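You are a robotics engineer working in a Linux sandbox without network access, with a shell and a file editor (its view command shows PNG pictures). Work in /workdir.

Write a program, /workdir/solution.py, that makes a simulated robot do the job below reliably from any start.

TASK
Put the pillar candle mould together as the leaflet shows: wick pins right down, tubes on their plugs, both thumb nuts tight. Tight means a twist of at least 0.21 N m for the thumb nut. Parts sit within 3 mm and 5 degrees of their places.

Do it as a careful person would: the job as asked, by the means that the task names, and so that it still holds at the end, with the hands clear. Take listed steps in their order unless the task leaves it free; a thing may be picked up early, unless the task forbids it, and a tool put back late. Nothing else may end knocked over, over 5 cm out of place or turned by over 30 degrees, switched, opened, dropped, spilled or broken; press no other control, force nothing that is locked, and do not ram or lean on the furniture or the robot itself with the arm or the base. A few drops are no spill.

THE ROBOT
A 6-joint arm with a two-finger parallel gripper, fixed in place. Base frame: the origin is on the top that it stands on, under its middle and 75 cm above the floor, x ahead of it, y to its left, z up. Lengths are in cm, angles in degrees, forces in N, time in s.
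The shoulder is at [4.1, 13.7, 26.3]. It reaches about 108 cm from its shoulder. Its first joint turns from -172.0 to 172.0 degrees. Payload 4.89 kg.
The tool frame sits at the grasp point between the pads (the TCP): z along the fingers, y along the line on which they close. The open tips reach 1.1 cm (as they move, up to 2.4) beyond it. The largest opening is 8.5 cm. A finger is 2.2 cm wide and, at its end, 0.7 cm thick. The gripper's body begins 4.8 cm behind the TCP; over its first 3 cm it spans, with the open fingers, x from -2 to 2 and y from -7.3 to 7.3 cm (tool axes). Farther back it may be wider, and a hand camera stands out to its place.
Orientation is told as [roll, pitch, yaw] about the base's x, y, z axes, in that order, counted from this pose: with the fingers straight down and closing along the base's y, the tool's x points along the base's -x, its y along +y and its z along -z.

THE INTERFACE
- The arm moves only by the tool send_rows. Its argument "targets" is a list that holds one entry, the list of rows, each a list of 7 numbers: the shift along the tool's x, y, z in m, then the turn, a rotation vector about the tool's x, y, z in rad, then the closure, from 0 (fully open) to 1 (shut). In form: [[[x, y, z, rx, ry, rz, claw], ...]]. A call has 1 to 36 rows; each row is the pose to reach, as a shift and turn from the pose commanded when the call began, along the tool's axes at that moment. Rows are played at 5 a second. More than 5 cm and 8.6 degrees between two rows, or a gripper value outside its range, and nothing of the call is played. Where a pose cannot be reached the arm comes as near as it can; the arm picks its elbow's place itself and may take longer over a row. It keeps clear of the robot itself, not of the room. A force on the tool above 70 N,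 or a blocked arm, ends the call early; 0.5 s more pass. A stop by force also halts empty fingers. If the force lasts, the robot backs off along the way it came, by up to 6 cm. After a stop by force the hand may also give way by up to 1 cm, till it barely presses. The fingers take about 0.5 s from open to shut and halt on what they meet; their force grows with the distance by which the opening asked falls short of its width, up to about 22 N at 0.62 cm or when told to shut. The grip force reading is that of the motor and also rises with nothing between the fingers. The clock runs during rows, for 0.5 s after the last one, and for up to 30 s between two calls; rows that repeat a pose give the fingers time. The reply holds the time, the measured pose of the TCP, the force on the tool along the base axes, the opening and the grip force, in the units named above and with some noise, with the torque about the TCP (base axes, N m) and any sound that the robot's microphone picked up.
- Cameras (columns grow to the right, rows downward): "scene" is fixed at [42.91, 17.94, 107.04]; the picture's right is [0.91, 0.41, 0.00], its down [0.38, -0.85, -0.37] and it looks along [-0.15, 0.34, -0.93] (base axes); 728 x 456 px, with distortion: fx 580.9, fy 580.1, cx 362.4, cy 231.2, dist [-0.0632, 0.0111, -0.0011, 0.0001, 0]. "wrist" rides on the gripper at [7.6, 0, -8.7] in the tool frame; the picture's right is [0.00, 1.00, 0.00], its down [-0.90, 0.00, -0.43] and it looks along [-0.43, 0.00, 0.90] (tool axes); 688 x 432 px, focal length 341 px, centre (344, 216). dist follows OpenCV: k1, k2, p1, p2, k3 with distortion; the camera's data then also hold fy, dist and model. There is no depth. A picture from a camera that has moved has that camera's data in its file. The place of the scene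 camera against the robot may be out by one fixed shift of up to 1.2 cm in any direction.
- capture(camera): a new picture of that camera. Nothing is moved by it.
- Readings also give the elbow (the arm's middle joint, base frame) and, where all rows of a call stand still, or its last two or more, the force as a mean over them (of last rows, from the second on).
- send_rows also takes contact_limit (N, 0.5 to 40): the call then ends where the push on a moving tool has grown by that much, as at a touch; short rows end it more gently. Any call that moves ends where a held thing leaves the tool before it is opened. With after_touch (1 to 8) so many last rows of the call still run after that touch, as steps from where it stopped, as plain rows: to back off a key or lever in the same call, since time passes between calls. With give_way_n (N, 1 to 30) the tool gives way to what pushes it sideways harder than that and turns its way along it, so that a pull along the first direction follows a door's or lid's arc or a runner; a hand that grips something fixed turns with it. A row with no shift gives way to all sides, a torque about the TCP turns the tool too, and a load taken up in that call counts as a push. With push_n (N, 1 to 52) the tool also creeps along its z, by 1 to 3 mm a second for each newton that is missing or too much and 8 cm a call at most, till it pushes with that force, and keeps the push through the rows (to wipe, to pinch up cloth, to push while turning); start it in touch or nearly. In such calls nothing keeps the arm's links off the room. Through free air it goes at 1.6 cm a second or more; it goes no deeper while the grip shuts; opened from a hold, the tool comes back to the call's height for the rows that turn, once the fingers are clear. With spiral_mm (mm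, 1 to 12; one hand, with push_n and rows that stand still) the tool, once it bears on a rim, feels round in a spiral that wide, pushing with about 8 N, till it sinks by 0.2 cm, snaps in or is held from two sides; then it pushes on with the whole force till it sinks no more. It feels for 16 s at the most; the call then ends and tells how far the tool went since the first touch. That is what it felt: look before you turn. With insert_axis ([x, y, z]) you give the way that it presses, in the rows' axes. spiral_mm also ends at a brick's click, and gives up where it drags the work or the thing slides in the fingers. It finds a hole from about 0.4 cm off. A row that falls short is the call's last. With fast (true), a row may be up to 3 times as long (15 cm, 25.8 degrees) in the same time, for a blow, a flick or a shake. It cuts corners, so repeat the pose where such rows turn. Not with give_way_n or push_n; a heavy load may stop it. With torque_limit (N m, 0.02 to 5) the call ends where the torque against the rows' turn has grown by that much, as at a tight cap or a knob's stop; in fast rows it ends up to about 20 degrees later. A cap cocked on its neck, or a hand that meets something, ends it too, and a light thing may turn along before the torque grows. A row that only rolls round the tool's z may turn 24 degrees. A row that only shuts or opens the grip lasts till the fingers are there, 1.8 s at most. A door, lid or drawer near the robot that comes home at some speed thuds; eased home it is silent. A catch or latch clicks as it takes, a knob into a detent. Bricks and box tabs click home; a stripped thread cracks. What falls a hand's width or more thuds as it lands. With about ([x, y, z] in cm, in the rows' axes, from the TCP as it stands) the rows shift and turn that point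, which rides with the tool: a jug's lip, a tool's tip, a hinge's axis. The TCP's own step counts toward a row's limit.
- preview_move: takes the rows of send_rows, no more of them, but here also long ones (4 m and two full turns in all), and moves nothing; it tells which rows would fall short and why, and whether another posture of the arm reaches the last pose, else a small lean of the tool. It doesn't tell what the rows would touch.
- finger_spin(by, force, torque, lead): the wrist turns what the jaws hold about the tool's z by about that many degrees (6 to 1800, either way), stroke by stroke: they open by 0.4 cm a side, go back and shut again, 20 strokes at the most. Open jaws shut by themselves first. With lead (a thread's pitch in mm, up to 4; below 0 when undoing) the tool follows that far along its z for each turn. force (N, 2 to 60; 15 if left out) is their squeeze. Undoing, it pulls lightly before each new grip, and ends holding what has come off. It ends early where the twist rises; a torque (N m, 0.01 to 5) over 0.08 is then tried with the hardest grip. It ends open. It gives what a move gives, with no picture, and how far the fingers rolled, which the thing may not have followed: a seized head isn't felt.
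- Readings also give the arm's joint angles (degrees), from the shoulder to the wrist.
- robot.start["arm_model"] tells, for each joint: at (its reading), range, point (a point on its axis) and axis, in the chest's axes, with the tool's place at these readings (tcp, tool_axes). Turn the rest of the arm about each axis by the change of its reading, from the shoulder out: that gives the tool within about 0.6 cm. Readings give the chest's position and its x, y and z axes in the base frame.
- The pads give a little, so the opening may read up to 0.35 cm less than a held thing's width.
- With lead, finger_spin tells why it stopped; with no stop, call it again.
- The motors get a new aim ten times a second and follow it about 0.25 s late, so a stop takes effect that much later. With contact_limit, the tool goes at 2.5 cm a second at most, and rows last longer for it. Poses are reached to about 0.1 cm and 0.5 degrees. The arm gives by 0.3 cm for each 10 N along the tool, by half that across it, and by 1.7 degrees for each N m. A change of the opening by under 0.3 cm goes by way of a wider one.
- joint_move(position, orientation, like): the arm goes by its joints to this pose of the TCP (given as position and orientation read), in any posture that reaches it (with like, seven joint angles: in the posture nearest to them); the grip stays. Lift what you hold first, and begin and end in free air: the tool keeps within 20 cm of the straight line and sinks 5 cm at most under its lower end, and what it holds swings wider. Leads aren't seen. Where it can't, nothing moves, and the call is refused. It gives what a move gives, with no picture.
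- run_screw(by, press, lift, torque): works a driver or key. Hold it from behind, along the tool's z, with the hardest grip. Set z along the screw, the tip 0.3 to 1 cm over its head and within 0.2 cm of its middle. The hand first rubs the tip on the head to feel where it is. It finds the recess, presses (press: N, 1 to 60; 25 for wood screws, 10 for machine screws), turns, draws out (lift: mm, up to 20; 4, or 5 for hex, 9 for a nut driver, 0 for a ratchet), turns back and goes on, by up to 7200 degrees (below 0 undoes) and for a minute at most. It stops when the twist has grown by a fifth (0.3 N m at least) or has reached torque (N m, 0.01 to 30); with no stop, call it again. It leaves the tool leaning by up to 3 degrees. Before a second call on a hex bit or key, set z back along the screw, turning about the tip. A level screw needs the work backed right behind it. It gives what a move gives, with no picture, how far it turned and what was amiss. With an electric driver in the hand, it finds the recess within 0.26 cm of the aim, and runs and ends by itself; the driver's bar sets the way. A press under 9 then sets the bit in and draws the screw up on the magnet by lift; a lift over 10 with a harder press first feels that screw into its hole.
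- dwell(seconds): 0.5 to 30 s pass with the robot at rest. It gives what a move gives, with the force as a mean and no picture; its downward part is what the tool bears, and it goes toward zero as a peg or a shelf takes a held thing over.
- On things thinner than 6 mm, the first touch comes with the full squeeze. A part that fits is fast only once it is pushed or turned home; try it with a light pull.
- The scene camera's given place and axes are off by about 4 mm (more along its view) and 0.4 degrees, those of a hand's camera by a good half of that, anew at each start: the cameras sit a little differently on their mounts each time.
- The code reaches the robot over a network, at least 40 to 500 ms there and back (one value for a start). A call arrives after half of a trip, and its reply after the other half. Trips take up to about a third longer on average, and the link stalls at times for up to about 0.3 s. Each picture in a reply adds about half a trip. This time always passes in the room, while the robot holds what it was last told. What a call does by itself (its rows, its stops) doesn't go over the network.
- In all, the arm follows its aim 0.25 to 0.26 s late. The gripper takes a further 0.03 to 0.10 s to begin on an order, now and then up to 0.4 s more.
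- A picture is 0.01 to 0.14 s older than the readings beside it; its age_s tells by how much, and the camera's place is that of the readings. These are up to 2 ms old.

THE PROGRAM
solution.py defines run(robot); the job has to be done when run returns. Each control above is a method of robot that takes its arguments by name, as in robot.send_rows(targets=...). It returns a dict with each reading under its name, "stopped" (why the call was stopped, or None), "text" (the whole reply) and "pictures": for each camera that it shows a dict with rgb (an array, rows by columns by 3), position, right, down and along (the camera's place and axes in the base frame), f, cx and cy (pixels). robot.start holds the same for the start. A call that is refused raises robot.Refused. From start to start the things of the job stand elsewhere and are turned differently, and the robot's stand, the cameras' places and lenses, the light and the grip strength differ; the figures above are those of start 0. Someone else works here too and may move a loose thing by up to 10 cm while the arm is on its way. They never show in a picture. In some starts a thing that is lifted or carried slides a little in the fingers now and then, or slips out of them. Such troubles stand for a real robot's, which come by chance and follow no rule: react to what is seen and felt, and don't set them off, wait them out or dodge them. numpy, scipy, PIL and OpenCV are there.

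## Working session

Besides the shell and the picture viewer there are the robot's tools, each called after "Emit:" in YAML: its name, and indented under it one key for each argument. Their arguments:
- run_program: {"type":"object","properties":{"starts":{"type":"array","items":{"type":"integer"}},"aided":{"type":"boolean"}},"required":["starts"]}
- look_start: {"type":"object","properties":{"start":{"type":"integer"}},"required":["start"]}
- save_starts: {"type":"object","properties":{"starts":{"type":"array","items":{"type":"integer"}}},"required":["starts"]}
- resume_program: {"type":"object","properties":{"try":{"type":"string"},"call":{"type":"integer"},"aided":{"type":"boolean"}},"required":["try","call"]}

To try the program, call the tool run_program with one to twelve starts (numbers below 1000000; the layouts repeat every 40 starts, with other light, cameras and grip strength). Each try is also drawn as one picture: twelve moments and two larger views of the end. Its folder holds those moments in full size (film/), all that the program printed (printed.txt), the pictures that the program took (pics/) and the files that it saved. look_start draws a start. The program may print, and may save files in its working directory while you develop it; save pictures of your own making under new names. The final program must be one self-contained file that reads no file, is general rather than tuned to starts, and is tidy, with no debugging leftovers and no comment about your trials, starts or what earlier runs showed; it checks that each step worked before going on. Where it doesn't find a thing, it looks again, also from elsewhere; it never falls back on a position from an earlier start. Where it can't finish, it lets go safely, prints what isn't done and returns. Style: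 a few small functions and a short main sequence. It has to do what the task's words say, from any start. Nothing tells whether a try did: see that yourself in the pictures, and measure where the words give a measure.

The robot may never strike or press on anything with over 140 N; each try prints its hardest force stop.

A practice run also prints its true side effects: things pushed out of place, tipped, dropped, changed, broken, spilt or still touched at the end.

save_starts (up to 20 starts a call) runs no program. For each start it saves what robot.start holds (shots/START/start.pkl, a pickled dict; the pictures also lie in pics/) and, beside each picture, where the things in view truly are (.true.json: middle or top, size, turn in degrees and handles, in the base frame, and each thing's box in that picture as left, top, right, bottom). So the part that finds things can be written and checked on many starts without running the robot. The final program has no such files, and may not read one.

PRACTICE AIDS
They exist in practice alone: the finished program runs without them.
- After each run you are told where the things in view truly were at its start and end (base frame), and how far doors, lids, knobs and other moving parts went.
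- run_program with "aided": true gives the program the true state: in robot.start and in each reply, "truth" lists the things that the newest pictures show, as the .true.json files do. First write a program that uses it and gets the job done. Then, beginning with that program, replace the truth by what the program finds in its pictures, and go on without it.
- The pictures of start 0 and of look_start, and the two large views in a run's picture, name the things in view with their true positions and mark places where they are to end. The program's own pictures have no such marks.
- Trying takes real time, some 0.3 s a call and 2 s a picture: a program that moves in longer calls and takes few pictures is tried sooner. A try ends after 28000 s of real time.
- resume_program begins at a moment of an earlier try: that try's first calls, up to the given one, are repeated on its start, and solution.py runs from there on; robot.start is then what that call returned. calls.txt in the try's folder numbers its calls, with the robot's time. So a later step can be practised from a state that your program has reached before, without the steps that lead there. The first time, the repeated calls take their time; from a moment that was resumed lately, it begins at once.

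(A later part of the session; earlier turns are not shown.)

View /workdir/v.png

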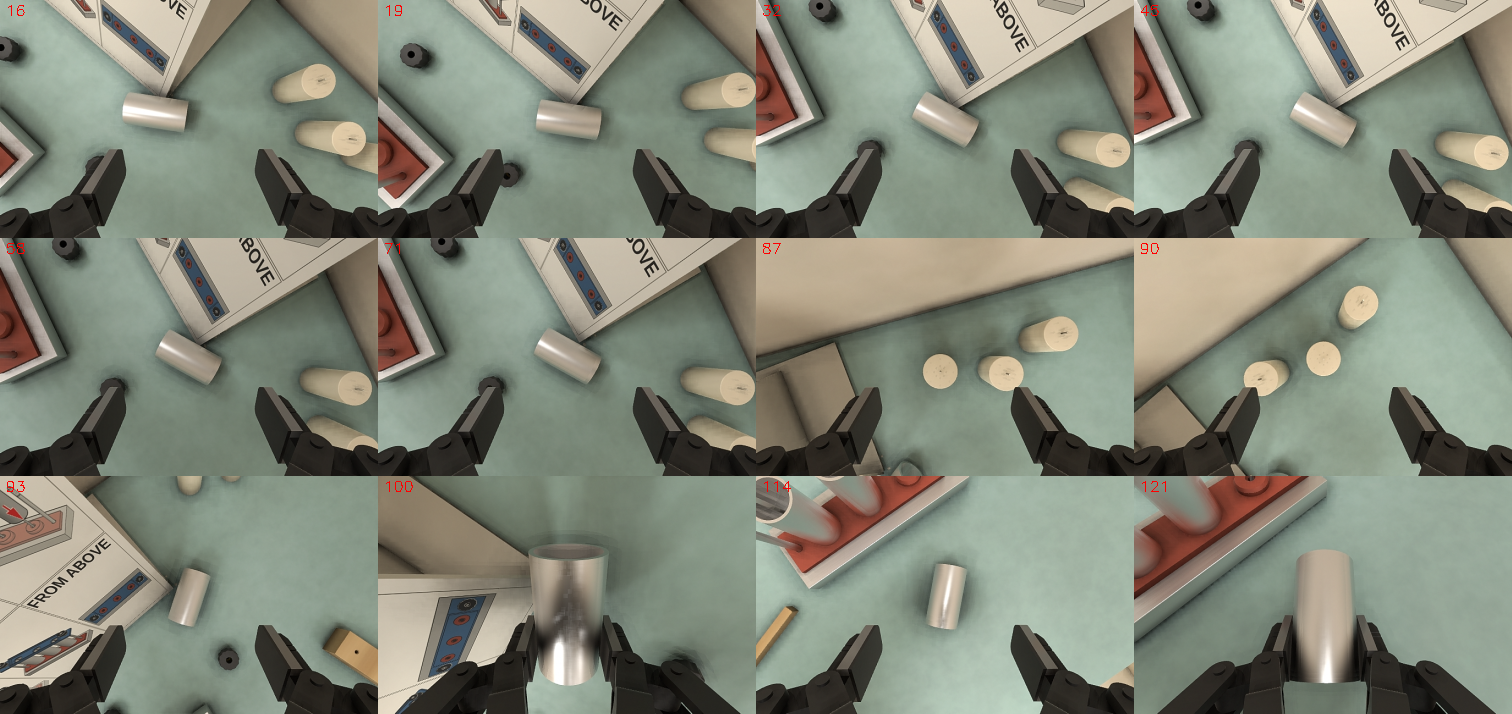

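```bash
cd /workdir && ls && wc -l src/* && cat mk.sh && cat src/a_head.py src/b_arm.py
```

```text
dev
lg
mk.sh
pics
runs
shots
sm
solution.py
src
start0
v.png
v1.png
v_end041.png
v_r1.png
v_r2.png
v_r3.png
v_tips.png
  152 src/a_head.py
  167 src/b_arm.py
  483 src/c_vision.py
  255 src/d_bench.py
  379 src/e_job.py
   83 src/z_debug.py
 1519 total
#!/bin/bash
# usage: mk.sh [final | extra.py]
cd /workdir
cat src/[a-e]_*.py > solution.py
[ "$1" = final ] || cat src/z_debug.py $1 >> solution.py
python -c "import ast;ast.parse(open('solution.py').read())"
"""Put the pillar candle mould together: pad, wick pins, tubes, pouring plate, thumb nuts.

Lengths are in cm and angles in degrees. Poses are 4 x 4 matrices. A part's own frame lies in
the middle of its underside, with z up and x along its length.
"""
from contextlib import suppress
from copy import copy
from heapq import heappop, heappush
from itertools import product

import cv2
import numpy as np
from numpy.linalg import inv, norm
from scipy import ndimage
from scipy.optimize import minimize
from scipy.spatial.transform import Rotation

# The kit: length, width and height of each thing, and the height at which each part sits.
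SIZE = {"base": (25.0, 9.0, 2.2), "block": (15.0, 4.0, 2.6), "pad": (23.2, 5.4, 0.6),
        "plate": (24.0, 5.4, 0.5), "pin": (0.4, 0.4, 11.0), "tube": (4.1, 4.1, 7.5),
        "nut": (3.0, 3.0, 1.7), "stud": (0.8, 0.8, 12.4)}
SEAT = {"pad": 2.2, "pin": 0.6, "tube": 2.8, "plate": 10.3, "nut": 11.55}
FLAT, ROUND = ("pad", "plate"), ("tube", "nut")
PLUGS, STUDS, SLOTS = (-6.2, 0.0, 6.2), (-10.25, 10.25), (-5.0, 0.0, 5.0)
PLUG_TOP, STUD_TOP, RIM_TOP, SLOT_FLOOR, PITCH = 3.5, 12.4, 1.3, 0.6, 0.125

# The job. For each part: how deep the fingers take it, the height at which it begins to enter,
# its play there, how hard it is pushed, and how far short of its seat it may be let go.
STEPS = ([("pad", 0.0)] + [("pin", x) for x in PLUGS] + [("tube", x) for x in PLUGS]
         + [("plate", 0.0)] + [("nut", x) for x in STUDS])
BITE = {"pad": 1.2, "pin": 4.6, "tube": 3.8, "plate": 1.1, "nut": 1.4}
HOLD = {"pad": 0.3, "pin": 8.2, "tube": 5.5, "plate": 0.25, "nut": 1.1}
MOUTH = {"pad": STUD_TOP, "pin": PLUG_TOP, "tube": PLUG_TOP, "plate": STUD_TOP, "nut": STUD_TOP}
PLAY = {"pad": 0.1, "pin": 0.25, "tube": 0.14, "plate": 0.1, "nut": 0.15}
PUSH = {"pad": 2.5, "pin": 4.0, "tube": 6.0, "plate": 2.5, "nut": 4.0}
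SHORT = {"pad": 3.2, "pin": 1.4, "tube": 0.25, "plate": 0.25, "nut": 0.3}
PRESS_GAP = {"pad": 1.4, "pin": 0.0, "tube": 3.2, "plate": 4.6, "nut": 1.2}
TIGHT_NM, NUT_BITE, NUT_TRAVEL, NUT_SLACK = 0.3, 0.55, 0.75, 0.08
JAW_PLAY, TIP_GAP, CRUISE, MOST_SLANT = 1.2, 0.12, 17.0, 56

# The robot: its first axis, its links, its mast and its mounting plate.
SHOULDER = np.array([6.0, 0.0, 26.3])
UPPER_ARM, FOREARM, SIDE_STEP, WRIST, WRIST_RADIUS, HAND = 42.5, 39.2, 13.4, 10.0, 7.0, 24.2
MAST, MAST_PASSED = np.array([-8.5, -17.2]), -100
MOUNT_MIDDLE, MOUNT_HALF, MOUNT_TOP = np.array([1.5, -5.0]), np.array([14.0, 18.0]), 10.0
FULL_GAP = 8.5

# What a spot of a picture counts for (0..1) where it is hidden or cannot be told from steel behind it.
UNSURE = 0.2


class Trouble(Exception):
    """A step did not work out; it may be tried again."""


class Failure(Exception):
    """The job cannot be finished."""


# ---------------------------------------------------------------- geometry

def pose(shift=(0, 0, 0), turn=(0, 0, 0)):
    T = np.eye(4)
    T[:3, :3] = cv2.Rodrigues(np.radians(np.array(turn, float)))[0]
    T[:3, 3] = shift
    return T


def flat(x, y, z=0.0, yaw=0.0):
    return pose((x, y, z), (0, 0, yaw))


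def up(T, height):
    return pose((0, 0, height)) @ T


def carry_points(T, points):
    return np.asarray(points, float) @ T[:3, :3].T + T[:3, 3]


def turn_of(T):
    return Rotation.from_matrix(T[:3, :3]).as_rotvec(degrees=True)


def heading(vector):
    return np.degrees(np.arctan2(vector[1], vector[0]))


def direction(angle):
    return np.array([np.cos(np.radians(angle)), np.sin(np.radians(angle)), 0.0])


def apart(A, B):
    return norm(A[:3, 3] - B[:3, 3])


def facing(T, way):
    """T, or T turned end for end, whichever has its x point this way."""
    return T @ flat(0, 0, 0, 180 * (T[:3, 0] @ way < 0))


def middle_of(kind, T):
    return carry_points(T, (0, 0, SIZE[kind][2] / 2))


def offset(kind, A, B):
    """How far apart the middles of two such things lie."""
    return norm(middle_of(kind, A) - middle_of(kind, B))


def box_corners(xs, ys, zs):
    return np.array(list(product(xs, ys, zs)), float)


def corners_of(kind):
    length, width, height = SIZE[kind]
    return box_corners((-length / 2, length / 2), (-width / 2, width / 2), (0, max(height, RIM_TOP)))


def tilt(T):
    return np.degrees(np.arccos(np.clip(T[2, 2], -1, 1)))


def overturn(kind):
    """The step that turns a part upside down in its place."""
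    return pose((0, 0, SIZE[kind][2]), (180, 0, 0))


def fallen(T):
    return tilt(T) > 40


def best_option(options, rating, feasible):
    """Of these (drawback, option) pairs the feasible one with about the least drawback plus rating."""
    heap = sorted((drawback, index, False) for index, (drawback, _) in enumerate(options))
    rank = due = 0
    while heap and heap[0][0] < np.inf:
        cost, index, rated = heappop(heap)
        option = options[index][1]
        if not rated:
            heappush(heap, (cost + rating(option), index, True))
        elif (rank := rank + 1) > due:
            if feasible(option):
                return option
            due = int(1.12 * rank)
    raise Trouble("the place is out of reach")


DOWN = pose(turn=(0, 180, 0))
CAMERA = pose((7.56, 0, -8.63), (0, -25.5, 0)) @ pose(turn=(0, 0, 90))


# ---------------------------------------------------------------- the arm

def wrist_of(T):
    """At this tool pose: the first joint's angle, the middle of the wrist, and the way its link runs."""
    centre = T[:3, 3] - HAND * T[:3, 2] - SHOULDER
    first = heading(centre) - np.degrees(np.arcsin(SIDE_STEP / max(norm(centre[:2]), SIDE_STEP)))
    return first, centre, np.cross(T[:3, 2], direction(first + 90))


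def wrist_spheres(T):
    """The wrist and the end of the forearm as spheres (x, y, z, radius)."""
    first, centre, link = wrist_of(T)
    joint = flat(*centre - WRIST * link / max(norm(link), 1e-6), first)
    forearm = carry_points(joint, [(0, 0, 0), (0, -SIDE_STEP / 2, 0), (0, -SIDE_STEP, 0), (-11, -SIDE_STEP, 7)])
    return np.insert(SHOULDER + [centre, *forearm], 3, WRIST_RADIUS, axis=1)


def posture(T):
    """First joint, last joint, and the room (cm) left to the arm's limits at this tool pose."""
    first, centre, link = wrist_of(T)
    ahead, left = direction(first), direction(first + 90)
    bend, link = norm(link), link / max(norm(link), 1e-6)
    last = heading((T[:3, 1] @ np.cross(link, T[:3, 2]), T[:3, 1] @ link))
    out, high = (centre - WRIST * link) @ ahead, (centre - WRIST * link)[2]
    span = max(np.hypot(out, high), 1.0)
    spread = (UPPER_ARM ** 2 + span ** 2 - FOREARM ** 2) / (2 * UPPER_ARM * span)
    elbow = UPPER_ARM * np.sin(np.arctan2(out, high) - np.arccos(np.clip(spread, -1, 1)))
    mast_out, mast_left = np.array([ahead[:2], left[:2]]) @ (MAST - SHOULDER[:2])
    to_mast = np.hypot(mast_out - elbow, mast_left - np.clip(mast_left, 0, SIDE_STEP))
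    return first, last, min(out - 13.5, 80.5 - span, to_mast - 11.2, (170 - abs(last)) / 5, 20 * bend - 9)


def split_yaw(T):
    """The tool's yaw, counted the way the wrist has to wind, and its remaining lean."""
    first, last, _ = posture(T)
    return first - last, turn_of(flat(0, 0, 0, last - first) @ T @ DOWN)


def glide(A, B, step=4.0, swing=7.0):
    """Poses on the straight line from A to B; the wrist does not pass its stop."""
    (yaw_a, lean_a), (yaw_b, lean_b) = split_yaw(A), split_yaw(B)
    angle = abs(yaw_b - yaw_a) + norm(lean_b - lean_a)
    count = int(max(apart(A, B) / step, angle / swing)) + 1
    shares = np.arange(1, count + 1) / count
    if count > 2:
        shares = np.r_[(np.arange(count) + 0.5) / count, 1.0]
    return [flat(*(A + s * (B - A))[:3, 3], yaw_a + s * (yaw_b - yaw_a))
            @ pose(turn=lean_a + s * (lean_b - lean_a)) @ DOWN for s in shares]


def path_through(stations, **pace):
    return [T for A, B in zip(stations, stations[1:]) for T in glide(A, B, **pace)]


def raised(T, height):
    """T lifted to this height, and if need be moved towards the middle of the arm's reach or sideways."""
    if T[2, 3] >= height:
        return T
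    T = up(T, height - T[2, 3])
    bearing, to_go = heading(T[:3, 3] - SHOULDER), 60 - norm((T[:3, 3] - SHOULDER)[:2])
    shifts = [length * direction(bearing) for length in np.linspace(0, to_go, int(abs(to_go)) + 1)]
    shifts += [length * direction(bearing + side) for length in range(2, 20, 2) for side in (-90, 90)]
    return next((pose(shift) @ T for shift in shifts if posture(pose(shift) @ T)[2] >= 0), T)


def claw_for(gap):
    return float(1 - gap / FULL_GAP)


class Arm:
    """Moves the tool to poses in the base frame and keeps the latest readings."""

    def __init__(self, robot):
        self.robot = robot
        self.camera, self.claw, self.held, self.taken_from = CAMERA, 0.0, None, None
        self.read(robot.start)

    def read(self, reply):
        self.reply, self.gap = reply, reply["finger_gap"]
        turn = Rotation.from_euler("xyz", reply["orientation"], degrees=True)
        self.T = pose(reply["position"], turn.as_rotvec(degrees=True)) @ DOWN
        return reply

    def rows(self, poses):
        rows, before = [], np.zeros(3)
        for T in poses:
            step = inv(self.T) @ T
            turn = turn_of(step)
            if norm(turn - before) > 180:
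                turn *= 1 - 360 / norm(turn)
            before = turn
            rows.append([*(step[:3, 3] / 100).tolist(), *np.radians(turn).tolist(), self.claw])
        return rows

    def send(self, poses, **options):
        return self.read(self.robot.send_rows(targets=[self.rows(poses)], **options))

    def can_follow(self, stations):
        for pace in (1, 1.5, 2, 3, 5, 12):
            poses = path_through([self.T, *stations], step=3 * pace, swing=9 * pace)
            if len(poses) <= 36:
                break
        return "would fall short" not in self.robot.preview_move(targets=[self.rows(poses[:36])])

    def follow(self, *stations):
        """Go through free air by way of these poses."""
        poses = path_through([self.T, *stations])
        while poses:
            part, poses = poses[:34], poses[34:]
            reply = self.send(part + part[-1:] * 2)
            if reply["stopped"] or apart(self.T, part[-1]) > 1.5:
                raise Trouble(f"the arm did not get there ({reply['stopped'] or 'out of reach'})")

    def route(self, goal, height, start=None):
        """Stations to the goal, crossing at this height at least."""
        A, B = raised(self.T if start is None else start, height), raised(goal, height)
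        middle = glide(A, B, step=apart(A, B) / 1.5 + 0.01, swing=720)[0]
        outward = direction(heading(middle[:3, 3] - SHOULDER))
        options = [[A, pose(outward * bulge) @ middle, B, goal] for bulge in (0, 5, -8, 10, 15, -16, 20)]
        return max(options, key=lambda o: min(0, *(posture(T)[2] for T in path_through(o[:3]))))

    def travel(self, goal, height):
        self.follow(*self.route(goal, height))

    def swing_from_mast(self):
        """Turn the first joint till the elbow can be drawn in without meeting the mast."""
        turns = np.arange(3, MAST_PASSED - posture(self.T)[0], 3)
        self.follow(*(flat(*SHOULDER, turn) @ pose(-SHOULDER) @ self.T for turn in turns))

    def feel(self, goal, limit=4.0):
        """Go slowly to the goal; False if the tool touched something on the way."""
        poses = glide(self.T, goal, step=max(0.5, apart(self.T, goal) / 30))
        reply = self.send(poses + poses[-1:], contact_limit=limit)
        return not reply["stopped"] and apart(self.T, goal) < 0.8

    def settle(self, goal, points=((0, 0, 0),), within=(0.05, 0.05, 0.15)):
        """Nudge the tool till these points of its frame are this near their places at the goal."""
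        for slack in np.linspace(1, 2, 12):
            miss = carry_points(goal, points) - carry_points(self.T, points)
            askew = norm(turn_of(inv(self.T) @ goal))
            if norm(miss / within, axis=1).max() < slack and askew < 0.6:
                return
            twisted = askew > 0.4 or norm((miss - miss.mean(0)) / within, axis=1).max() > slack / 2
            self.send([goal if twisted else pose(miss.mean(0)) @ self.T] * 2)

    def lower_to(self, goal, force, beyond=1.0):
        """Creep straight down, pressing with this force; returns how far above the goal the tool stops."""
        while True:
            before = (self.T - goal)[2, 3]
            count = int(np.clip((before + 0.1) / (0.03 * force) + 2, 3, 36))
            reply = self.send([self.T] * count, push_n=force, insert_axis=(-self.T[2, :3]).tolist())
            left = (self.T - goal)[2, 3]
            borne = reply["mean force"][2] > (0.7 if left > -0.3 else 0.35) * force
            if borne or before - left < 0.08 or left < -beyond:
                return left

    def set_gap(self, gap):
        self.claw = claw_for(gap)
        self.send([self.T] * 4)

    def shut_on(self, width):
        """Close the fingers gently on a thing of this width, then squeeze."""
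        claws = [*np.linspace(self.claw, claw_for(width), 4)[1:].tolist(), 1.0, 1.0]
        self.claw = 1.0
        self.read(self.robot.send_rows(targets=[[[0.0] * 6 + [claw] for claw in claws]]))
```

```bash
cd /workdir && cat src/e_job.py
```

```text
# ---------------------------------------------------------------- picking up

def grips(kind, rest):
    """Ways to hold a part that rests tilted by this angle: drawback, and tool pose in its frame.

    A fallen part is best taken at a slant, so that the hand can turn it towards upright."""
    _, width, height = SIZE[kind]
    if kind in FLAT:
        turns = list(product((0, 180), (0, 0.25, -0.25), range(-12, 13, 6)))
        plain = product(range(-35, 36, 7), (0, -2, 2, -3.5, 3.5, -5, 5, -7, 7))
        righting = [(0, 120, 9.3), (1, 126, 9.3)]
    else:
        turns = list(product(range(0, 360, 15), [0], [0]))
        plain = product(range(-21, 22, 7), [0])
        righting = [(abs(lean - 45) / 7, rest - lean, 0) for lean in (38, 45, 52)]
    ways = [(abs(lean) / 7 + (shift / 3) ** 2 + 4, rest + lean, shift) for lean, shift in plain]
    if rest:
        ways = [(cost, side * slant, side * shift) for cost, slant, shift in ways + righting for side in (-1, 1)]
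    for (cost, slant, shift), (yaw, aside, roll) in product(ways, turns):
        depth = BITE[kind] + HOLD[kind] - height + width / 2 * abs(np.radians(roll))
        yield (cost + abs(aside) + abs(roll) / 1.2,
               flat(shift, aside, HOLD[kind], 0) @ pose(turn=(roll, 0, 0)) @ flat(0, 0, 0, yaw * (kind not in FLAT))
               @ pose(turn=(0, slant, 0)) @ DOWN @ flat(0, 0, depth - tip_reach(width), yaw * (kind in FLAT)))


def tip_height(T, width):
    """How low the fingertips come as they close on a thing of this width."""
    tips = [box_corners((-1.1, 1.1), (-gap / 2 - 0.7, gap / 2 + 0.7), (tip_reach(gap),))
            for gap in (width, width + JAW_PLAY)]
    return carry_points(T, np.vstack(tips))[:, 2].min()


def off_ground(T, width, ground):
    """A grasp, lifted between its jaws as far as keeps the fingertips above this height."""
    way = (0, 0, 1) - T[2, 1] * T[:3, 1]
    return pose(way / way[2] * max(0, ground + TIP_GAP - tip_height(T, width))) @ T


def takes_hold(kind, part, grasp):
    """Whether both fingertips come far enough down the part's sides."""
    _, width, height = SIZE[kind]
    tips = carry_points(inv(part) @ grasp, box_corners((-1.1, 1.1), (-width / 2, width / 2), [tip_reach(width)]))
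    if abs(part[2, 2]) < 0.6:
        depths = 0.18 * width - tips[:, :2] @ part[2, :2]
    else:
        depths = tips[:, 2] if part[2, 2] < 0 else (RIM_TOP if kind == "plate" else height) - tips[:, 2]
        depths -= BITE[kind] / 3.3
    return depths.reshape(2, 2).max(0).min() > 0


def meets_studs(grip):
    """Whether a hand that holds the pad like this would touch a stud on the way down to its seat."""
    hand = hand_spheres(up(grip, SEAT["pad"] + 1), SIZE["pad"][1])
    studs = box_corners(STUDS, [0], np.linspace(SEAT["pad"], STUD_TOP, 12))
    return (norm(hand[:, None, :3] - studs, axis=2) < hand[:, 3:] + SIZE["stud"][0] / 2).any()


def clears_mount(kind, part):
    """Whether a part can go straight up or down here without meeting the robot's mounting plate."""
    columns = columns_of(kind, part)
    return (beside_mount(columns) > columns[:, 3] + 1.2).all()


def way_out(kind, part, grasp, rating):
    """Stations that lift a part, first drawing it from under the robot's mounting plate."""
    lifted = up(grasp, 3)
    shifts = [(length, pose(length * direction(yaw))) for length in range(25) for yaw in range(0, 360, 30)]
    options = [(length / 2, shift @ lifted) for length, shift in shifts if clears_mount(kind, shift @ part)]
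    return [up(grasp, 2.5), best_option(options, rating, np.any) if options[0][0] else lifted]


def approach(arm, grasp):
    """Stations to the place above a grasp from which the part is looked at."""
    hover = raised(grasp, grasp[2, 3] + 7.5)
    if apart(arm.T, hover) < 3 and norm(turn_of(inv(arm.T) @ hover)) < 20:
        return [hover]
    return arm.route(hover, CRUISE)


def choose_grasp(bench, kind, part):
    """The best grasp that the arm can reach, and the stations that lift the part from there."""
    arm, width = bench.arm, SIZE[kind][1]
    awkwardness = bench.awkwardness(width + JAW_PLAY, skip=part)
    inward = pose(-0.4 * direction(heading(part[:3, 3] - SHOULDER)))
    ends = [part, part @ overturn(kind)] if fallen(part) and kind in ("pin", "tube") else [part]
    options = [(drawback, end @ grip) for drawback, grip in grips(kind, 90 * int(tilt(part) / 90 + 4 / 9))
               for end in ends]
    heights = carry_points(part, corners_of(kind))[:, 2].clip(0)
    grounds = np.arange(heights.min(), heights.max(), 0.6) if kind == "pin" and fallen(part) else [0]
    options = [(drawback + ground + 8 * abs(T[2, 1]) * (kind not in FLAT), off_ground(T, width, ground))
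               for drawback, T in options if T[2, 2] < -0.4 for ground in grounds]

    def rating(T):
        return awkwardness(T) + 2.5 * (kind == "pad" and not fallen(part) and meets_studs(inv(part) @ T))

    def feasible(T):
        lift = way_out(kind, part, T, awkwardness)
        return arm.can_follow([*approach(arm, inward @ T), inward @ T, T, *lift, raised(lift[-1], CRUISE)])
    grasp = best_option([option for option in options if takes_hold(kind, part, option[1])], rating, feasible)
    return grasp, way_out(kind, part, grasp, awkwardness)


def locate(bench, kind):
    """Go to a loose part and look at it closely, from elsewhere if it was missed before; returns its pose."""
    for _ in range(8):
        guess = bench.find(kind)
        doubts = bench.doubts(kind, guess)
        if fallen(guess) or doubts:
            bench.aim_at(middle_of(kind, guess), 24 + 3 * doubts, range(0, 360, 20), (25, 10, -5))
        else:
            bench.arm.follow(*approach(bench.arm, choose_grasp(bench, kind, guess)[0]))
        seen = bench.find_again(kind, guess)
        if seen is not None:
            return seen
    raise Trouble(f"the {kind} was never where it had been seen")


def pick(bench, kind, part):
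    """Take hold of a part, lift it, and see that it has come along."""
    arm, width = bench.arm, SIZE[kind][1]
    grasp, lift = choose_grasp(bench, kind, part)
    arm.claw = claw_for(width + JAW_PLAY)
    arm.follow(*approach(arm, grasp), up(grasp, BITE[kind] + 1))
    if not arm.feel(up(grasp, 0.15)):
        grasp = up(arm.T, TIP_GAP + tip_reach(width) - tip_reach(width + JAW_PLAY))
        if not takes_hold(kind, part, grasp):
            raise Trouble(f"the fingers met something on the way to the {kind}")
    arm.settle(grasp, within=(0.09, 0.09, np.clip(tip_height(grasp, width) - 0.08, 0.04, 0.2)))
    if kind == "pin" and fallen(part):
        arm.lower_to(up(grasp, -TIP_GAP), 2.0)
    arm.shut_on(width)
    arm.held, arm.taken_from = square_in_hand(kind, inv(arm.T) @ part), part
    bench.forget(kind, part, missed=not holds(arm, kind))
    check_held(arm, kind)
    arm.follow(*lift)
    if see_in_hand(bench, kind) > BITE[kind] / 3:
        raise Trouble(f"the {kind} slid in the fingers")


def square_in_hand(kind, held):
    """The part as the jaws centre it, its y turned to point along the line on which they close."""
    if kind in ("pin", "tube") and inv(held)[2, 3] < SIZE[kind][2] / 2:
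        held = held @ overturn(kind)
    across = DOWN @ held
    slant, roll = heading((across[2, 2], across[0, 2])), -np.degrees(np.arcsin(across[1, 2]))
    return DOWN @ pose(across[:3, 3] * (1, 0, 1), (0, slant, 0)) @ pose(turn=(roll * (kind in FLAT), 0, 0))


def holds(arm, kind):
    width = SIZE[kind][1]
    return arm.held is not None and abs(arm.gap - width) < min(0.5, 0.6 * width)


def check_held(arm, kind):
    if not holds(arm, kind):
        raise Trouble(f"the {kind} is not in the fingers")


def see_in_hand(bench, kind):
    """Measure where the part sits in the fingers; returns how far it has slid."""
    arm, before = bench.arm, bench.arm.held
    check_held(arm, kind)
    arm.held = pose_in_hand(bench.look(), kind, before)
    return apart(arm.held, before)


def let_go(arm):
    """Open the fingers a little if they are shut, and lift the hand clear."""
    if arm.claw == 1.0:
        arm.set_gap(min(arm.gap + JAW_PLAY, FULL_GAP))
    arm.held = None
    arm.follow(up(arm.T, np.clip(CRUISE - arm.T[2, 3], 0, 4)), raised(arm.T, CRUISE))
    arm.claw = 0.0


def lay_down(bench, kind):
    """Lower the held part on a bare patch of the bench, as nearly upright as the grip allows.

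    A pad or plate that has been turned over is set down sloping, one end on the bench."""
    arm, slant = bench.arm, turn_of(DOWN @ bench.arm.held)[1]
    halfway, most = (abs(slant) - 80, 130) if kind in FLAT else (90, 90 + MOST_SLANT)
    rest = 0 if abs(slant) < MOST_SLANT and kind != "pin" else halfway if abs(slant) < most else 180
    resting = pose(turn=(0, np.copysign(rest, slant), 0))
    resting = up(resting, -carry_points(resting, corners_of(kind))[:, 2].min())
    taken = bench.wooden | bench.covered(1.0) | (beside_mount(bench.cells) < 0)
    room = ndimage.distance_transform_edt(ndimage.binary_closing(bench.green) & ~taken)
    spots = bench.cells[::5, ::5][room[::5, ::5] > 6]
    places = [flat(*spot, yaw) @ resting for spot in spots for yaw in range(0, 360, 30)]
    options = [(apart(T, arm.T) / 30 + max(0, 6 - bench.read_map(room, carry_points(T, corners_of(kind))).min()), T)
               for T in places]
    awkwardness = bench.awkwardness(SIZE[kind][1] + JAW_PLAY)
    onward = [grip for drawback, grip in grips(kind, rest * (rest >= 90))
              if drawback == 0 and (resting @ grip)[2, 2] < -0.4 and abs((resting @ grip)[2, 1]) < 0.01][:4]

    def next_grasp(T):
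        return min((T @ grip for grip in onward), key=awkwardness, default=T @ inv(arm.held))

    def stations(T):
        return arm.route(up(T, 5) @ inv(arm.held), STUD_TOP + 2 + (T @ inv(arm.held))[2, 3] + SIZE[kind][2])
    place = best_option(options, lambda T: awkwardness(T @ inv(arm.held)) + awkwardness(next_grasp(T)),
                        lambda T: arm.can_follow(stations(T)) and arm.can_follow(arm.route(next_grasp(T), CRUISE)))
    arm.follow(*stations(place))
    if arm.feel(up(place, 0.3 * (rest % 90 == 0)) @ inv(arm.held), 2.5) and rest % 90 == 0:
        arm.lower_to(place @ inv(arm.held), 2.0)
    let_go(arm)
    bench.scan(middle_of(kind, place), 30)


def fetch(bench, kind):
    """Get a part into the fingers. One that has fallen over is first stood up, unless it is a pin."""
    for _ in range(5):
        part = locate(bench, kind)
        pick(bench, kind, part)
        if not fallen(part) or kind == "pin" and tilt(DOWN @ bench.arm.held) < MOST_SLANT:
            return
        lay_down(bench, kind)
    raise Trouble(f"the {kind} could not be turned upright")


# ---------------------------------------------------------------- fitting

def is_over(arm, seat):
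    return arm.held is not None and norm((arm.T @ arm.held - seat)[:2, 3]) < 1


def insert(bench, kind, seat, mouth):
    """Bring the held part to a seat that it begins to enter this far above."""
    arm, awkwardness = bench.arm, bench.awkwardness(SIZE[kind][1] + JAW_PLAY)

    def stations(T):
        above = up(T, STUD_TOP + 1 + BITE[kind] - T[2, 3]) @ inv(arm.held)
        return [arm.T] if is_over(arm, T) else arm.route(above, above[2, 3])
    turns = [(0, seat @ flat(0, 0, 0, yaw)) for yaw in range(0, 360, 180 if kind in FLAT else 15)]
    seat = best_option(turns, lambda T: awkwardness(T @ inv(arm.held)),
                       lambda T: arm.can_follow([*stations(T), T @ inv(arm.held)]))
    arm.follow(*stations(seat))
    left = min(mouth, (arm.T @ arm.held - seat)[2, 3])
    guides = [(x, 0, 0) for x in (STUDS if kind in FLAT else (0,))]
    for attempt in range(10):
        see_in_hand(bench, kind)
        shift = PLAY[kind] * np.sqrt(attempt / 2) * direction(137.5 * attempt)
        aim = pose(shift) @ up(seat, left + 0.4) @ inv(arm.held)
        if arm.feel(aim, 2.5):
            arm.settle(aim, carry_points(arm.held, guides), (*[max(0.05, PLAY[kind] / 3)] * 2, 0.15))
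        left = arm.lower_to(seat @ inv(arm.held), PUSH[kind], beyond=BITE[kind])
        check_held(arm, kind)
        if left < SHORT[kind]:
            return let_go(arm)
        arm.feel(up(arm.T, 0.5 + max(0, mouth - left) * (kind not in FLAT)), 10)
        left = min(left, mouth) if kind in FLAT else mouth
    raise Trouble(f"the {kind} does not go down")


def press_home(bench, kind, x, sunk=0.0):
    """Press lightly on a part in its place; returns how far it stands proud, below 0 if it is missing."""
    arm, gap = bench.arm, PRESS_GAP[kind]
    top = up(bench.seat(kind, x), max(SIZE[kind][2], RIM_TOP) + tip_reach(gap) - sunk)
    place = min((top @ flat(0, 0, 0, yaw) @ DOWN for yaw in (0, 180)), key=bench.awkwardness(gap))
    arm.claw = claw_for(gap)
    arm.travel(raised(up(place, 2), CRUISE), CRUISE)
    if arm.feel(up(place, 0.5), 3.0):
        arm.lower_to(place, PUSH[kind])
    proud = (arm.T - place)[2, 3]
    arm.follow(raised(up(place, 2), CRUISE))
    arm.claw = 0.0
    return proud


def put_back(bench, kind):
    """Set the held part down where it was taken from, or else on a bare patch, or else right here."""
    arm, spot = bench.arm, bench.arm.taken_from
    with suppress(Trouble):
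        if holds(arm, kind) and clears_mount(kind, spot) and not fallen(spot) and not bench.on_mould(spot[:3, 3]):
            insert(bench, kind, spot, 2.0)
    with suppress(Trouble):
        if holds(arm, kind):
            lay_down(bench, kind)
    if arm.held is not None and arm.gap > 0.15:
        arm.feel(up(arm.T, -arm.T[2, 3]), 3.0)


def recover(bench, kind, seat):
    """After a mishap, free the hand and look round; tells whether the part was left at its seat."""
    arm, spots = bench.arm, [bench.arm.T]
    stuck = holds(arm, kind) and is_over(arm, seat) and not arm.feel(raised(arm.T, 24), 6)
    if not stuck:
        put_back(bench, kind)
    at_seat = is_over(arm, seat)
    if arm.held is not None:
        bench.mislaid.add(kind)
        spots = glide(arm.T, flat(*arm.taken_from[:3, 3]) @ DOWN, step=25, swing=720)
    let_go(arm)
    for spot in spots:
        bench.scan(spot[:3, 3])
    bench.watch_base()
    return at_seat


def height_error(bench, kind, x, sunk=0.0):
    """How far a part stands above its place, by sight or else by touch; below 0 if it is missing."""
    return 0.0 if bench.inspect(kind, x, sunk) else press_home(bench, kind, x, sunk)


def fit_part(bench, kind, x):
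    """Fetch a part and put it in its place; if it gets away or sits badly, take it up again."""
    proud = -np.inf
    for _ in range(12):
        seat, at_seat = bench.seat(kind, x), True
        try:
            if proud > 0:
                pick(bench, kind, up(seat, proud))
            else:
                fetch(bench, kind)
            insert(bench, kind, seat, MOUTH[kind] - SEAT[kind])
        except Trouble as trouble:
            print(f"Trying again: {trouble}.")
            at_seat = recover(bench, kind, seat)
        proud = height_error(bench, kind, x) if at_seat else -np.inf
        if abs(proud) < 0.3:
            return bench.fitted.append((kind, x))
    raise Trouble(f"the {kind} could not be fitted")


# ---------------------------------------------------------------- the thumb nuts

def over_nut(bench, x, sunk):
    """The tool pose for turning a nut that has sunk this far, the fingertips above the plate's rim."""
    reach = SIZE["nut"][2] - NUT_BITE + tip_reach(SIZE["nut"][1]) - min(sunk, NUT_TRAVEL)
    return flat(*up(bench.seat("nut", x), reach)[:3, 3], split_yaw(bench.arm.T)[0]) @ DOWN


def spin(bench, x, sunk, by):
    """Turn a nut on; returns how far it has sunk and whether it has come tight."""
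    arm, place = bench.arm, over_nut(bench, x, sunk)
    arm.feel(place)
    arm.settle(place, within=(0.07, 0.07, 0.07))
    reply = arm.read(arm.robot.finger_spin(by=float(by), force=15, torque=TIGHT_NM, lead=10 * PITCH))
    return sunk + reply["fingers rolled"] / 360 * PITCH, "torque asked" in (reply["stopped"] or "")


def turn_nut(bench, x, sunk, goal):
    """Turn a nut till it has sunk to the goal or is tight; tells whether it is tight."""
    arm, tight = bench.arm, False
    arm.claw = claw_for(SIZE["nut"][1] + JAW_PLAY)
    arm.travel(up(over_nut(bench, x, sunk), 2), CRUISE)
    for _ in range(8):
        by = (goal - sunk) / PITCH * 360
        if by > 45 and not tight:
            sunk, tight = spin(bench, x, sunk, min(by, 1000))
    let_go(arm)
    return tight


def tighten_nuts(bench):
    """Run both nuts nearly down first: one tightened alone would tip the plate over its tube."""
    for x in STUDS:
        turn_nut(bench, x, 0.0, NUT_TRAVEL - NUT_SLACK)
        bench.watch_base(x)
    for x in STUDS[::-1] * 2:
        if not turn_nut(bench, x, NUT_TRAVEL - NUT_SLACK / 2, 2 * NUT_TRAVEL):
            raise Trouble("a thumb nut did not come tight")
        if abs(height_error(bench, "nut", x, NUT_TRAVEL)) > 0.3:
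            raise Trouble("a thumb nut is stuck above the plate")


def run(robot):
    bench = Bench(Arm(robot))
    try:
        bench.survey()
        for kind, x in STEPS:
            fit_part(bench, kind, x)
        tighten_nuts(bench)
        print("The mould is together and both thumb nuts are tight.")
    except (Trouble, Failure, robot.Refused) as reason:
        left = ", ".join(kind for kind, _ in STEPS[len(bench.fitted):]) or "none"
        print(f"Stopped: {reason}. Parts not fitted: {left}. The thumb nuts are not tight.")
    with suppress(Trouble, robot.Refused):
        let_go(bench.arm)
        bench.arm.follow(raised(bench.arm.T, CRUISE + 11))
```

```bash
cd /workdir && cat src/d_bench.py
```

```text
# ---------------------------------------------------------------- what is where

def hand_spheres(T, gap):
    """The hand as spheres (x, y, z, radius) at this tool pose and opening."""
    half, tip = gap / 2, tip_reach(gap)
    finger = np.array([(x, half + 0.33, tip - 0.35, 0.37) for x in (-0.75, 0, 0.75)]
                      + [(x, half + 0.6, tip - 1.7, 0.7) for x in (-0.6, 0.6)]
                      + [(0, half + 1.2, tip - 4.5, 1.8), (0, 4.3 + gap / 10, -6.5, 2.1)])
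    body = [(0, 0, -9, 4.2), (0, 0, -14, 4.2), (8.2, 0, -10, 2.4), (-4.5, 0, -12, 2.2), (-3.2, 0, -9, 1.8)]
    hand = np.vstack([finger, finger * (1, -1, 1, 1), body])
    return np.c_[carry_points(T, hand[:, :3]), hand[:, 3]]


def arm_spheres(T, gap):
    return np.vstack([hand_spheres(T, gap), wrist_spheres(T)])


def columns_of(kind, T):
    """A thing as upright columns (x, y, top, radius)."""
    length, width, height = SIZE[kind]
    half = (length - width) / 2 + (length > width) * 0.15 * width
    levels = np.linspace(max(height, RIM_TOP), 0, int(height) + 2 if fallen(T) else 1)
    points = carry_points(T, box_corners(np.linspace(-half, half, int(half) + 1), [0], levels))
    return np.insert(points + (0, 0, width / 2 * np.sin(np.radians(tilt(T)))), 3, width / 2, axis=1)


def beside_mount(points):
    """How far points lie outside the robot's mounting plate, seen from above."""
    return (abs(points[..., :2] - MOUNT_MIDDLE) - MOUNT_HALF).max(-1)


class Bench:
    """The places of the mould, of the loose parts and of whatever else stands about."""

    SEARCH_SPOTS = ((-34, 5), (32, 0), (0, 5), (22, -20), (25, 20), (-10, -16), (-25, 16), (48, -8), (0, 0))

    def __init__(self, arm):
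        self.arm, self.view, self.base = arm, None, None
        self.loose = {kind: [] for kind in ("pad", "plate", "block", "tube", "nut", "pin")}
        self.fitted, self.misses, self.mislaid = [], [], set()
        self.searches = {kind: product((34, 42, 27), self.SEARCH_SPOTS) for kind in self.loose}
        self.cells = level_grid(SHOULDER, 120, 1.0, 0.0)
        self.green, self.wooden = np.zeros((2, *self.cells.shape[:2]), bool)

    def look(self):
        arm = self.arm
        picture = arm.robot.capture(camera="wrist")["pictures"]["wrist"]
        self.view = View(picture, arm.T, arm.gap, arm.camera, self.view and self.view.balance)
        return self.view

    def note(self, view):
        """Take in what a view shows; returns the loose things found in it."""
        rgb, in_sight = view.sample(self.cells)
        self.green |= in_sight & coloured(rgb, "bench")
        self.wooden |= in_sight & coloured(rgb, "block")
        found = {}
        for kind, known in self.loose.items():
            poses = self.pins_in(view, found["block"]) if kind == "pin" else detect(view, kind, known)
            found[kind] = self.update(kind, poses)
        standing = [(kind, T) for kind, T in self.things() if not fallen(T)]
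        for kind in self.mislaid & {"pin", "tube"}:
            found[kind] += self.update(kind, lying(view, kind, standing))
        return found

    def update(self, kind, poses):
        """Enter the poses at which loose things were seen in place of what was known of them."""
        poses = [T for T in poses if apart(T, self.base) < 65 and self.doubts(kind, T) < 3
                 and (fallen(T) or not self.fitted or not self.on_mould(middle_of(kind, T)))]
        older = [T for T in self.loose[kind] if all(offset(kind, T, new) > 3 for new in poses)]
        self.loose[kind] = (poses + older)[:1 if kind in (*FLAT, "block") else None]
        return poses

    def pins_in(self, view, blocks):
        known, slots = self.loose["pin"], [T @ flat(x, 0, SLOT_FLOOR) for T in blocks[:1] for x in SLOTS]
        self.loose["pin"] = [T for T in known if fallen(T) or not slots]
        return [T for T in slots if pin_stands(view, T, any(apart(T, pin) < 2 for pin in known))]

    def forget(self, kind, part, missed=False):
        """Note that a part has left its place or, if it was missed, that it only seemed to be there."""
        self.loose[kind] = [T for T in self.loose[kind] if T is not part]
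        if missed:
            self.misses.append(middle_of(kind, part))

    def doubts(self, kind, part):
        return sum(norm(middle_of(kind, part) - miss) < 1.5 for miss in self.misses)

    def on_mould(self, point):
        return (abs(carry_points(inv(self.base), point)[:2]) < np.divide(SIZE["base"][:2], 2)).all()

    def seat(self, kind, x):
        return self.base @ flat(x, 0, SEAT[kind])

    def things(self):
        return ([(kind, T) for kind, poses in self.loose.items() for T in poses] + [("base", self.base)]
                + [("stud", self.base @ flat(x, 0)) for x in STUDS]
                + [(kind, self.seat(kind, x)) for kind, x in self.fitted])

    def covered(self, margin):
        """The cells of the bench that lie under known things or this near them."""
        columns = np.vstack([columns_of(*thing) for thing in self.things()])
        return np.any([norm(self.cells[..., :2] - c[:2], axis=-1) < c[3] + margin for c in columns], 0)

    def read_map(self, values, points):
        return ndimage.map_coordinates(values, (points - self.cells[0, 0]).T[1::-1], order=1)

    def clearance(self, skip=None):
        """A function of spheres and a slope: how far they keep from everything but one part.

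        Large unknown things behind the mould are taken to lean back by that slope, as the leaflet does."""
        known = self.green | self.wooden | self.covered(2.5) | (norm((self.cells - SHOULDER)[..., :2], axis=-1) < 30)
        labels, _ = ndimage.label(ndimage.binary_opening(~known, np.ones((3, 3))))
        large = ndimage.binary_closing((labels > 0) & (np.bincount(labels.ravel())[labels] > 150), iterations=2)
        small = self.cells[(labels > 0) & ~large] + (0, 0, 8)
        large &= carry_points(inv(self.base), self.cells)[..., 1] * carry_points(inv(self.base), SHOULDER)[1] < 0
        room = ndimage.distance_transform_edt(~large) - ndimage.distance_transform_edt(large)
        points, rgb, in_sight = self.view.plan(1.2, 0.4)
        slats = points[in_sight & ndimage.binary_opening(coloured(rgb, "block"))]
        mount = self.cells[abs(beside_mount(self.cells) + 2.2) < 0.5] + (0, 0, MOUNT_TOP)
        columns = np.vstack([columns_of(kind, T) for kind, T in self.things() if T is not skip]
                            + [np.insert(slats, 3, 0.2, axis=1), np.insert([*mount, *small], 3, 0.5, axis=1)])

        def distance(spheres, slope):
            centres = spheres[:, :3]
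            beside = norm(centres[:, None, :2] - columns[:, :2], axis=2) - columns[:, 3]
            above = centres[:, None, 2] - columns[:, 2]
            to_columns = np.where((beside > 0) & (above > 0), np.hypot(beside, above),
                                  np.maximum(beside, above)).min(1)
            to_large = (self.read_map(room, centres) + slope * centres[:, 2]) / np.hypot(1, slope)
            return np.min([to_columns, to_large, centres[:, 2] + 1], axis=0) - spheres[:, 3]
        return distance

    def awkwardness(self, gap, skip=None):
        """A function that rates a tool pose by the room round hand and wrist, the reach and the turn to it."""
        clearance, here = self.clearance(skip), split_yaw(self.arm.T)[0]

        def rating(T):
            spheres = arm_spheres(T, gap)
            room = clearance(spheres, 0.5 if tilt(T @ DOWN) < 25 else 0.1)
            if room[spheres[:, 3] == WRIST_RADIUS].min() < 1.5:
                return np.inf
            cramped = max(0, 1 - (room / np.clip(spheres[:, 3] * 1.3, 0.4, 3.0)).min())
            strained = max(0, 0.5 - min(posture(T)[2], posture(up(T, 5))[2]))
            return 8 * cramped ** 2 + 4 * strained + abs(split_yaw(T)[0] - here) / 120
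        return rating

    def aim_at(self, target, distance, yaws=range(0, 360, 20), pitches=(15, 0, -15)):
        """Point the camera at a target from a place that is clear and in easy reach."""
        arm, clearance, here = self.arm, self.clearance(), split_yaw(self.arm.T)[0]
        back = DOWN @ pose(-carry_points(CAMERA, (0, 0, distance)))
        options = [((abs(roll) + abs(pitch - pitches[0])) / 15, flat(*target, yaw) @ pose(turn=(roll, pitch, 0)) @ back)
                   for yaw, pitch, roll in product(yaws, pitches, (0, -15, 15))]

        def rating(T):
            cramped = max(0, 2 - clearance(arm_spheres(T, FULL_GAP), 0.1).min())
            return 2 * cramped + 20 * max(0, 0.5 - posture(T)[2]) + abs(split_yaw(T)[0] - here) / 90
        arm.travel(best_option(options, rating, lambda T: arm.can_follow(arm.route(T, CRUISE))), CRUISE)

    def look_at(self, *aim):
        self.aim_at(*aim)
        return self.look()

    def base_sightings(self):
        """Look over the bench from one place after another; yields what looks like the mould base."""
        arm = self.arm
        with suppress(Trouble):
            arm.swing_from_mast()
        bearing = bench_bearing(arm.robot.start["pictures"]["scene"])
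        bearing = heading(arm.T[:3, 3] - SHOULDER) if bearing is None else bearing
        for shift, twist in ((0, 0), (0, 70), (18, -40), (-18, 40), (0, -90), (36, 0), (-30, 0)):
            spot = SHOULDER + 46 * direction(bearing + shift)
            with suppress(Trouble):
                arm.travel(raised(flat(*spot[:2], 0, bearing + twist) @ pose(turn=(0, 8, 0)) @ DOWN, 33), 27)
            for base in detect(self.look(), "base")[:1]:
                yield facing(base, base[:3, 3] - SHOULDER)

    def calibrate_on(self, base):
        """Calibrate the hand camera on the base; False if the pictures do not agree with it."""
        self.base, views = base, [self.view]
        self.note(self.view)
        for x, yaw, distance, pitch in ((-5, -72, 36, 22), (0, -108, 23, 3), (0, 72, 23, 3), (5, 108, 36, 22)):
            with suppress(Trouble):
                views.append(self.look_at(middle_of("base", base @ flat(x, 0, 1)), distance,
                                          [heading(base[:, 0]) + yaw], [pitch]))
        guesses = [facing(T, base[:3, 0]) for view in views for T in detect(view, "base")]
        camera, self.base, match = best_fit(calibrate(views, T) for T in guesses)
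        if match < 0.8 or len(views) < 3:
            return False
        for view in views:
            self.arm.camera = view.camera = camera
            self.note(view)
        return True

    def survey(self):
        """Find the base and see what stands on either side of it."""
        if not any(self.calibrate_on(base) for base in self.base_sightings()):
            raise Failure("the mould base was not found")
        for spot in self.SEARCH_SPOTS[1::-1]:
            self.scan((self.base @ flat(*spot))[:3, 3], 40)

    def scan(self, spot, distance=34):
        """See what lies round this spot of the bench, if the camera can get there."""
        with suppress(Trouble):
            self.note(self.look_at(spot * (1, 1, 0), distance))

    def find(self, kind):
        """The last known pose of such a part; if there is none, look round the bench for one."""
        while not self.loose[kind]:
            distance, spot = next(self.searches[kind], (None, None))
            if spot is None:
                raise Failure(f"no {kind} was found")
            self.mislaid.add(kind)
            self.scan((self.base @ flat(*spot))[:3, 3], distance)
        return min(self.loose[kind], key=lambda T: (self.doubts(kind, T), fallen(T), apart(T, self.base)))

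    def find_again(self, kind, guess):
        """The part's pose from a new picture, or None if it is no longer there."""
        for T in self.note(self.look())[kind]:
            if offset(kind, T, guess) < 2 and fallen(T) == fallen(guess):
                return self.range_pin(T) if kind == "pin" and fallen(T) else T
        return self.forget(kind, guess, missed=True)

    def range_pin(self, seen):
        """A fallen pin may lie on something: take its height from a second picture."""
        first, arm = self.view, self.arm
        aside = [(0, pose(side * 7 * seen[:3, 1]) @ up(arm.T, 2)) for side in (-1, 1)]
        arm.follow(best_option(aside, self.awkwardness(FULL_GAP), lambda T: arm.can_follow([T])))
        pin, match = triangulate_pin([first, self.look()], seen)
        if match < 0.3:
            return self.forget("pin", seen, missed=True)
        self.forget("pin", seen)
        self.loose["pin"].append(pin)
        return pin

    def watch_base(self, x=0.0):
        """Look at the mould, whose base slides easily, and note where it stands now."""
        yaws = heading(self.base[:, 0]) + np.array([-130, -50, 50, 130])
        view = self.look_at(self.seat("pad", x / 2)[:3, 3], 28, yaws, (15, 25))
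        guesses = [self.base] + [facing(T, self.base[:3, 0]) for T in detect(view, "base")]
        parts = [(kind, flat(at, 0, SEAT[kind])) for kind, at in STEPS[:len(self.fitted) + 1]]
        base, match = best_fit(fit_pose("base", view.beside([(kind, T @ seat) for kind, seat in parts]), T,
                                        (0.1, 0.1, 0, 0, 0, 0.5), (7, 4, 2.5, 1.5)) for T in guesses)
        self.base = base if match > 0.6 else self.base
        return view

    def inspect(self, kind, x, sunk=0.0):
        """Tells whether this part shows in its place."""
        view = self.watch_base(x)
        if kind == "pin":
            return False
        seat = up(self.seat(kind, x), -sunk)
        spread = (0.1, 0.1, 0.1, 0, 0, 0) if kind in ROUND else (0.1, 0.1, 0.2, 0.1, 1, 0.5)
        T, match = fit_pose(kind, view, seat, spread, (4, 2.5, 2))
        return match > 0.45 and apart(T, seat) < 0.3 and tilt(T) < 2
```

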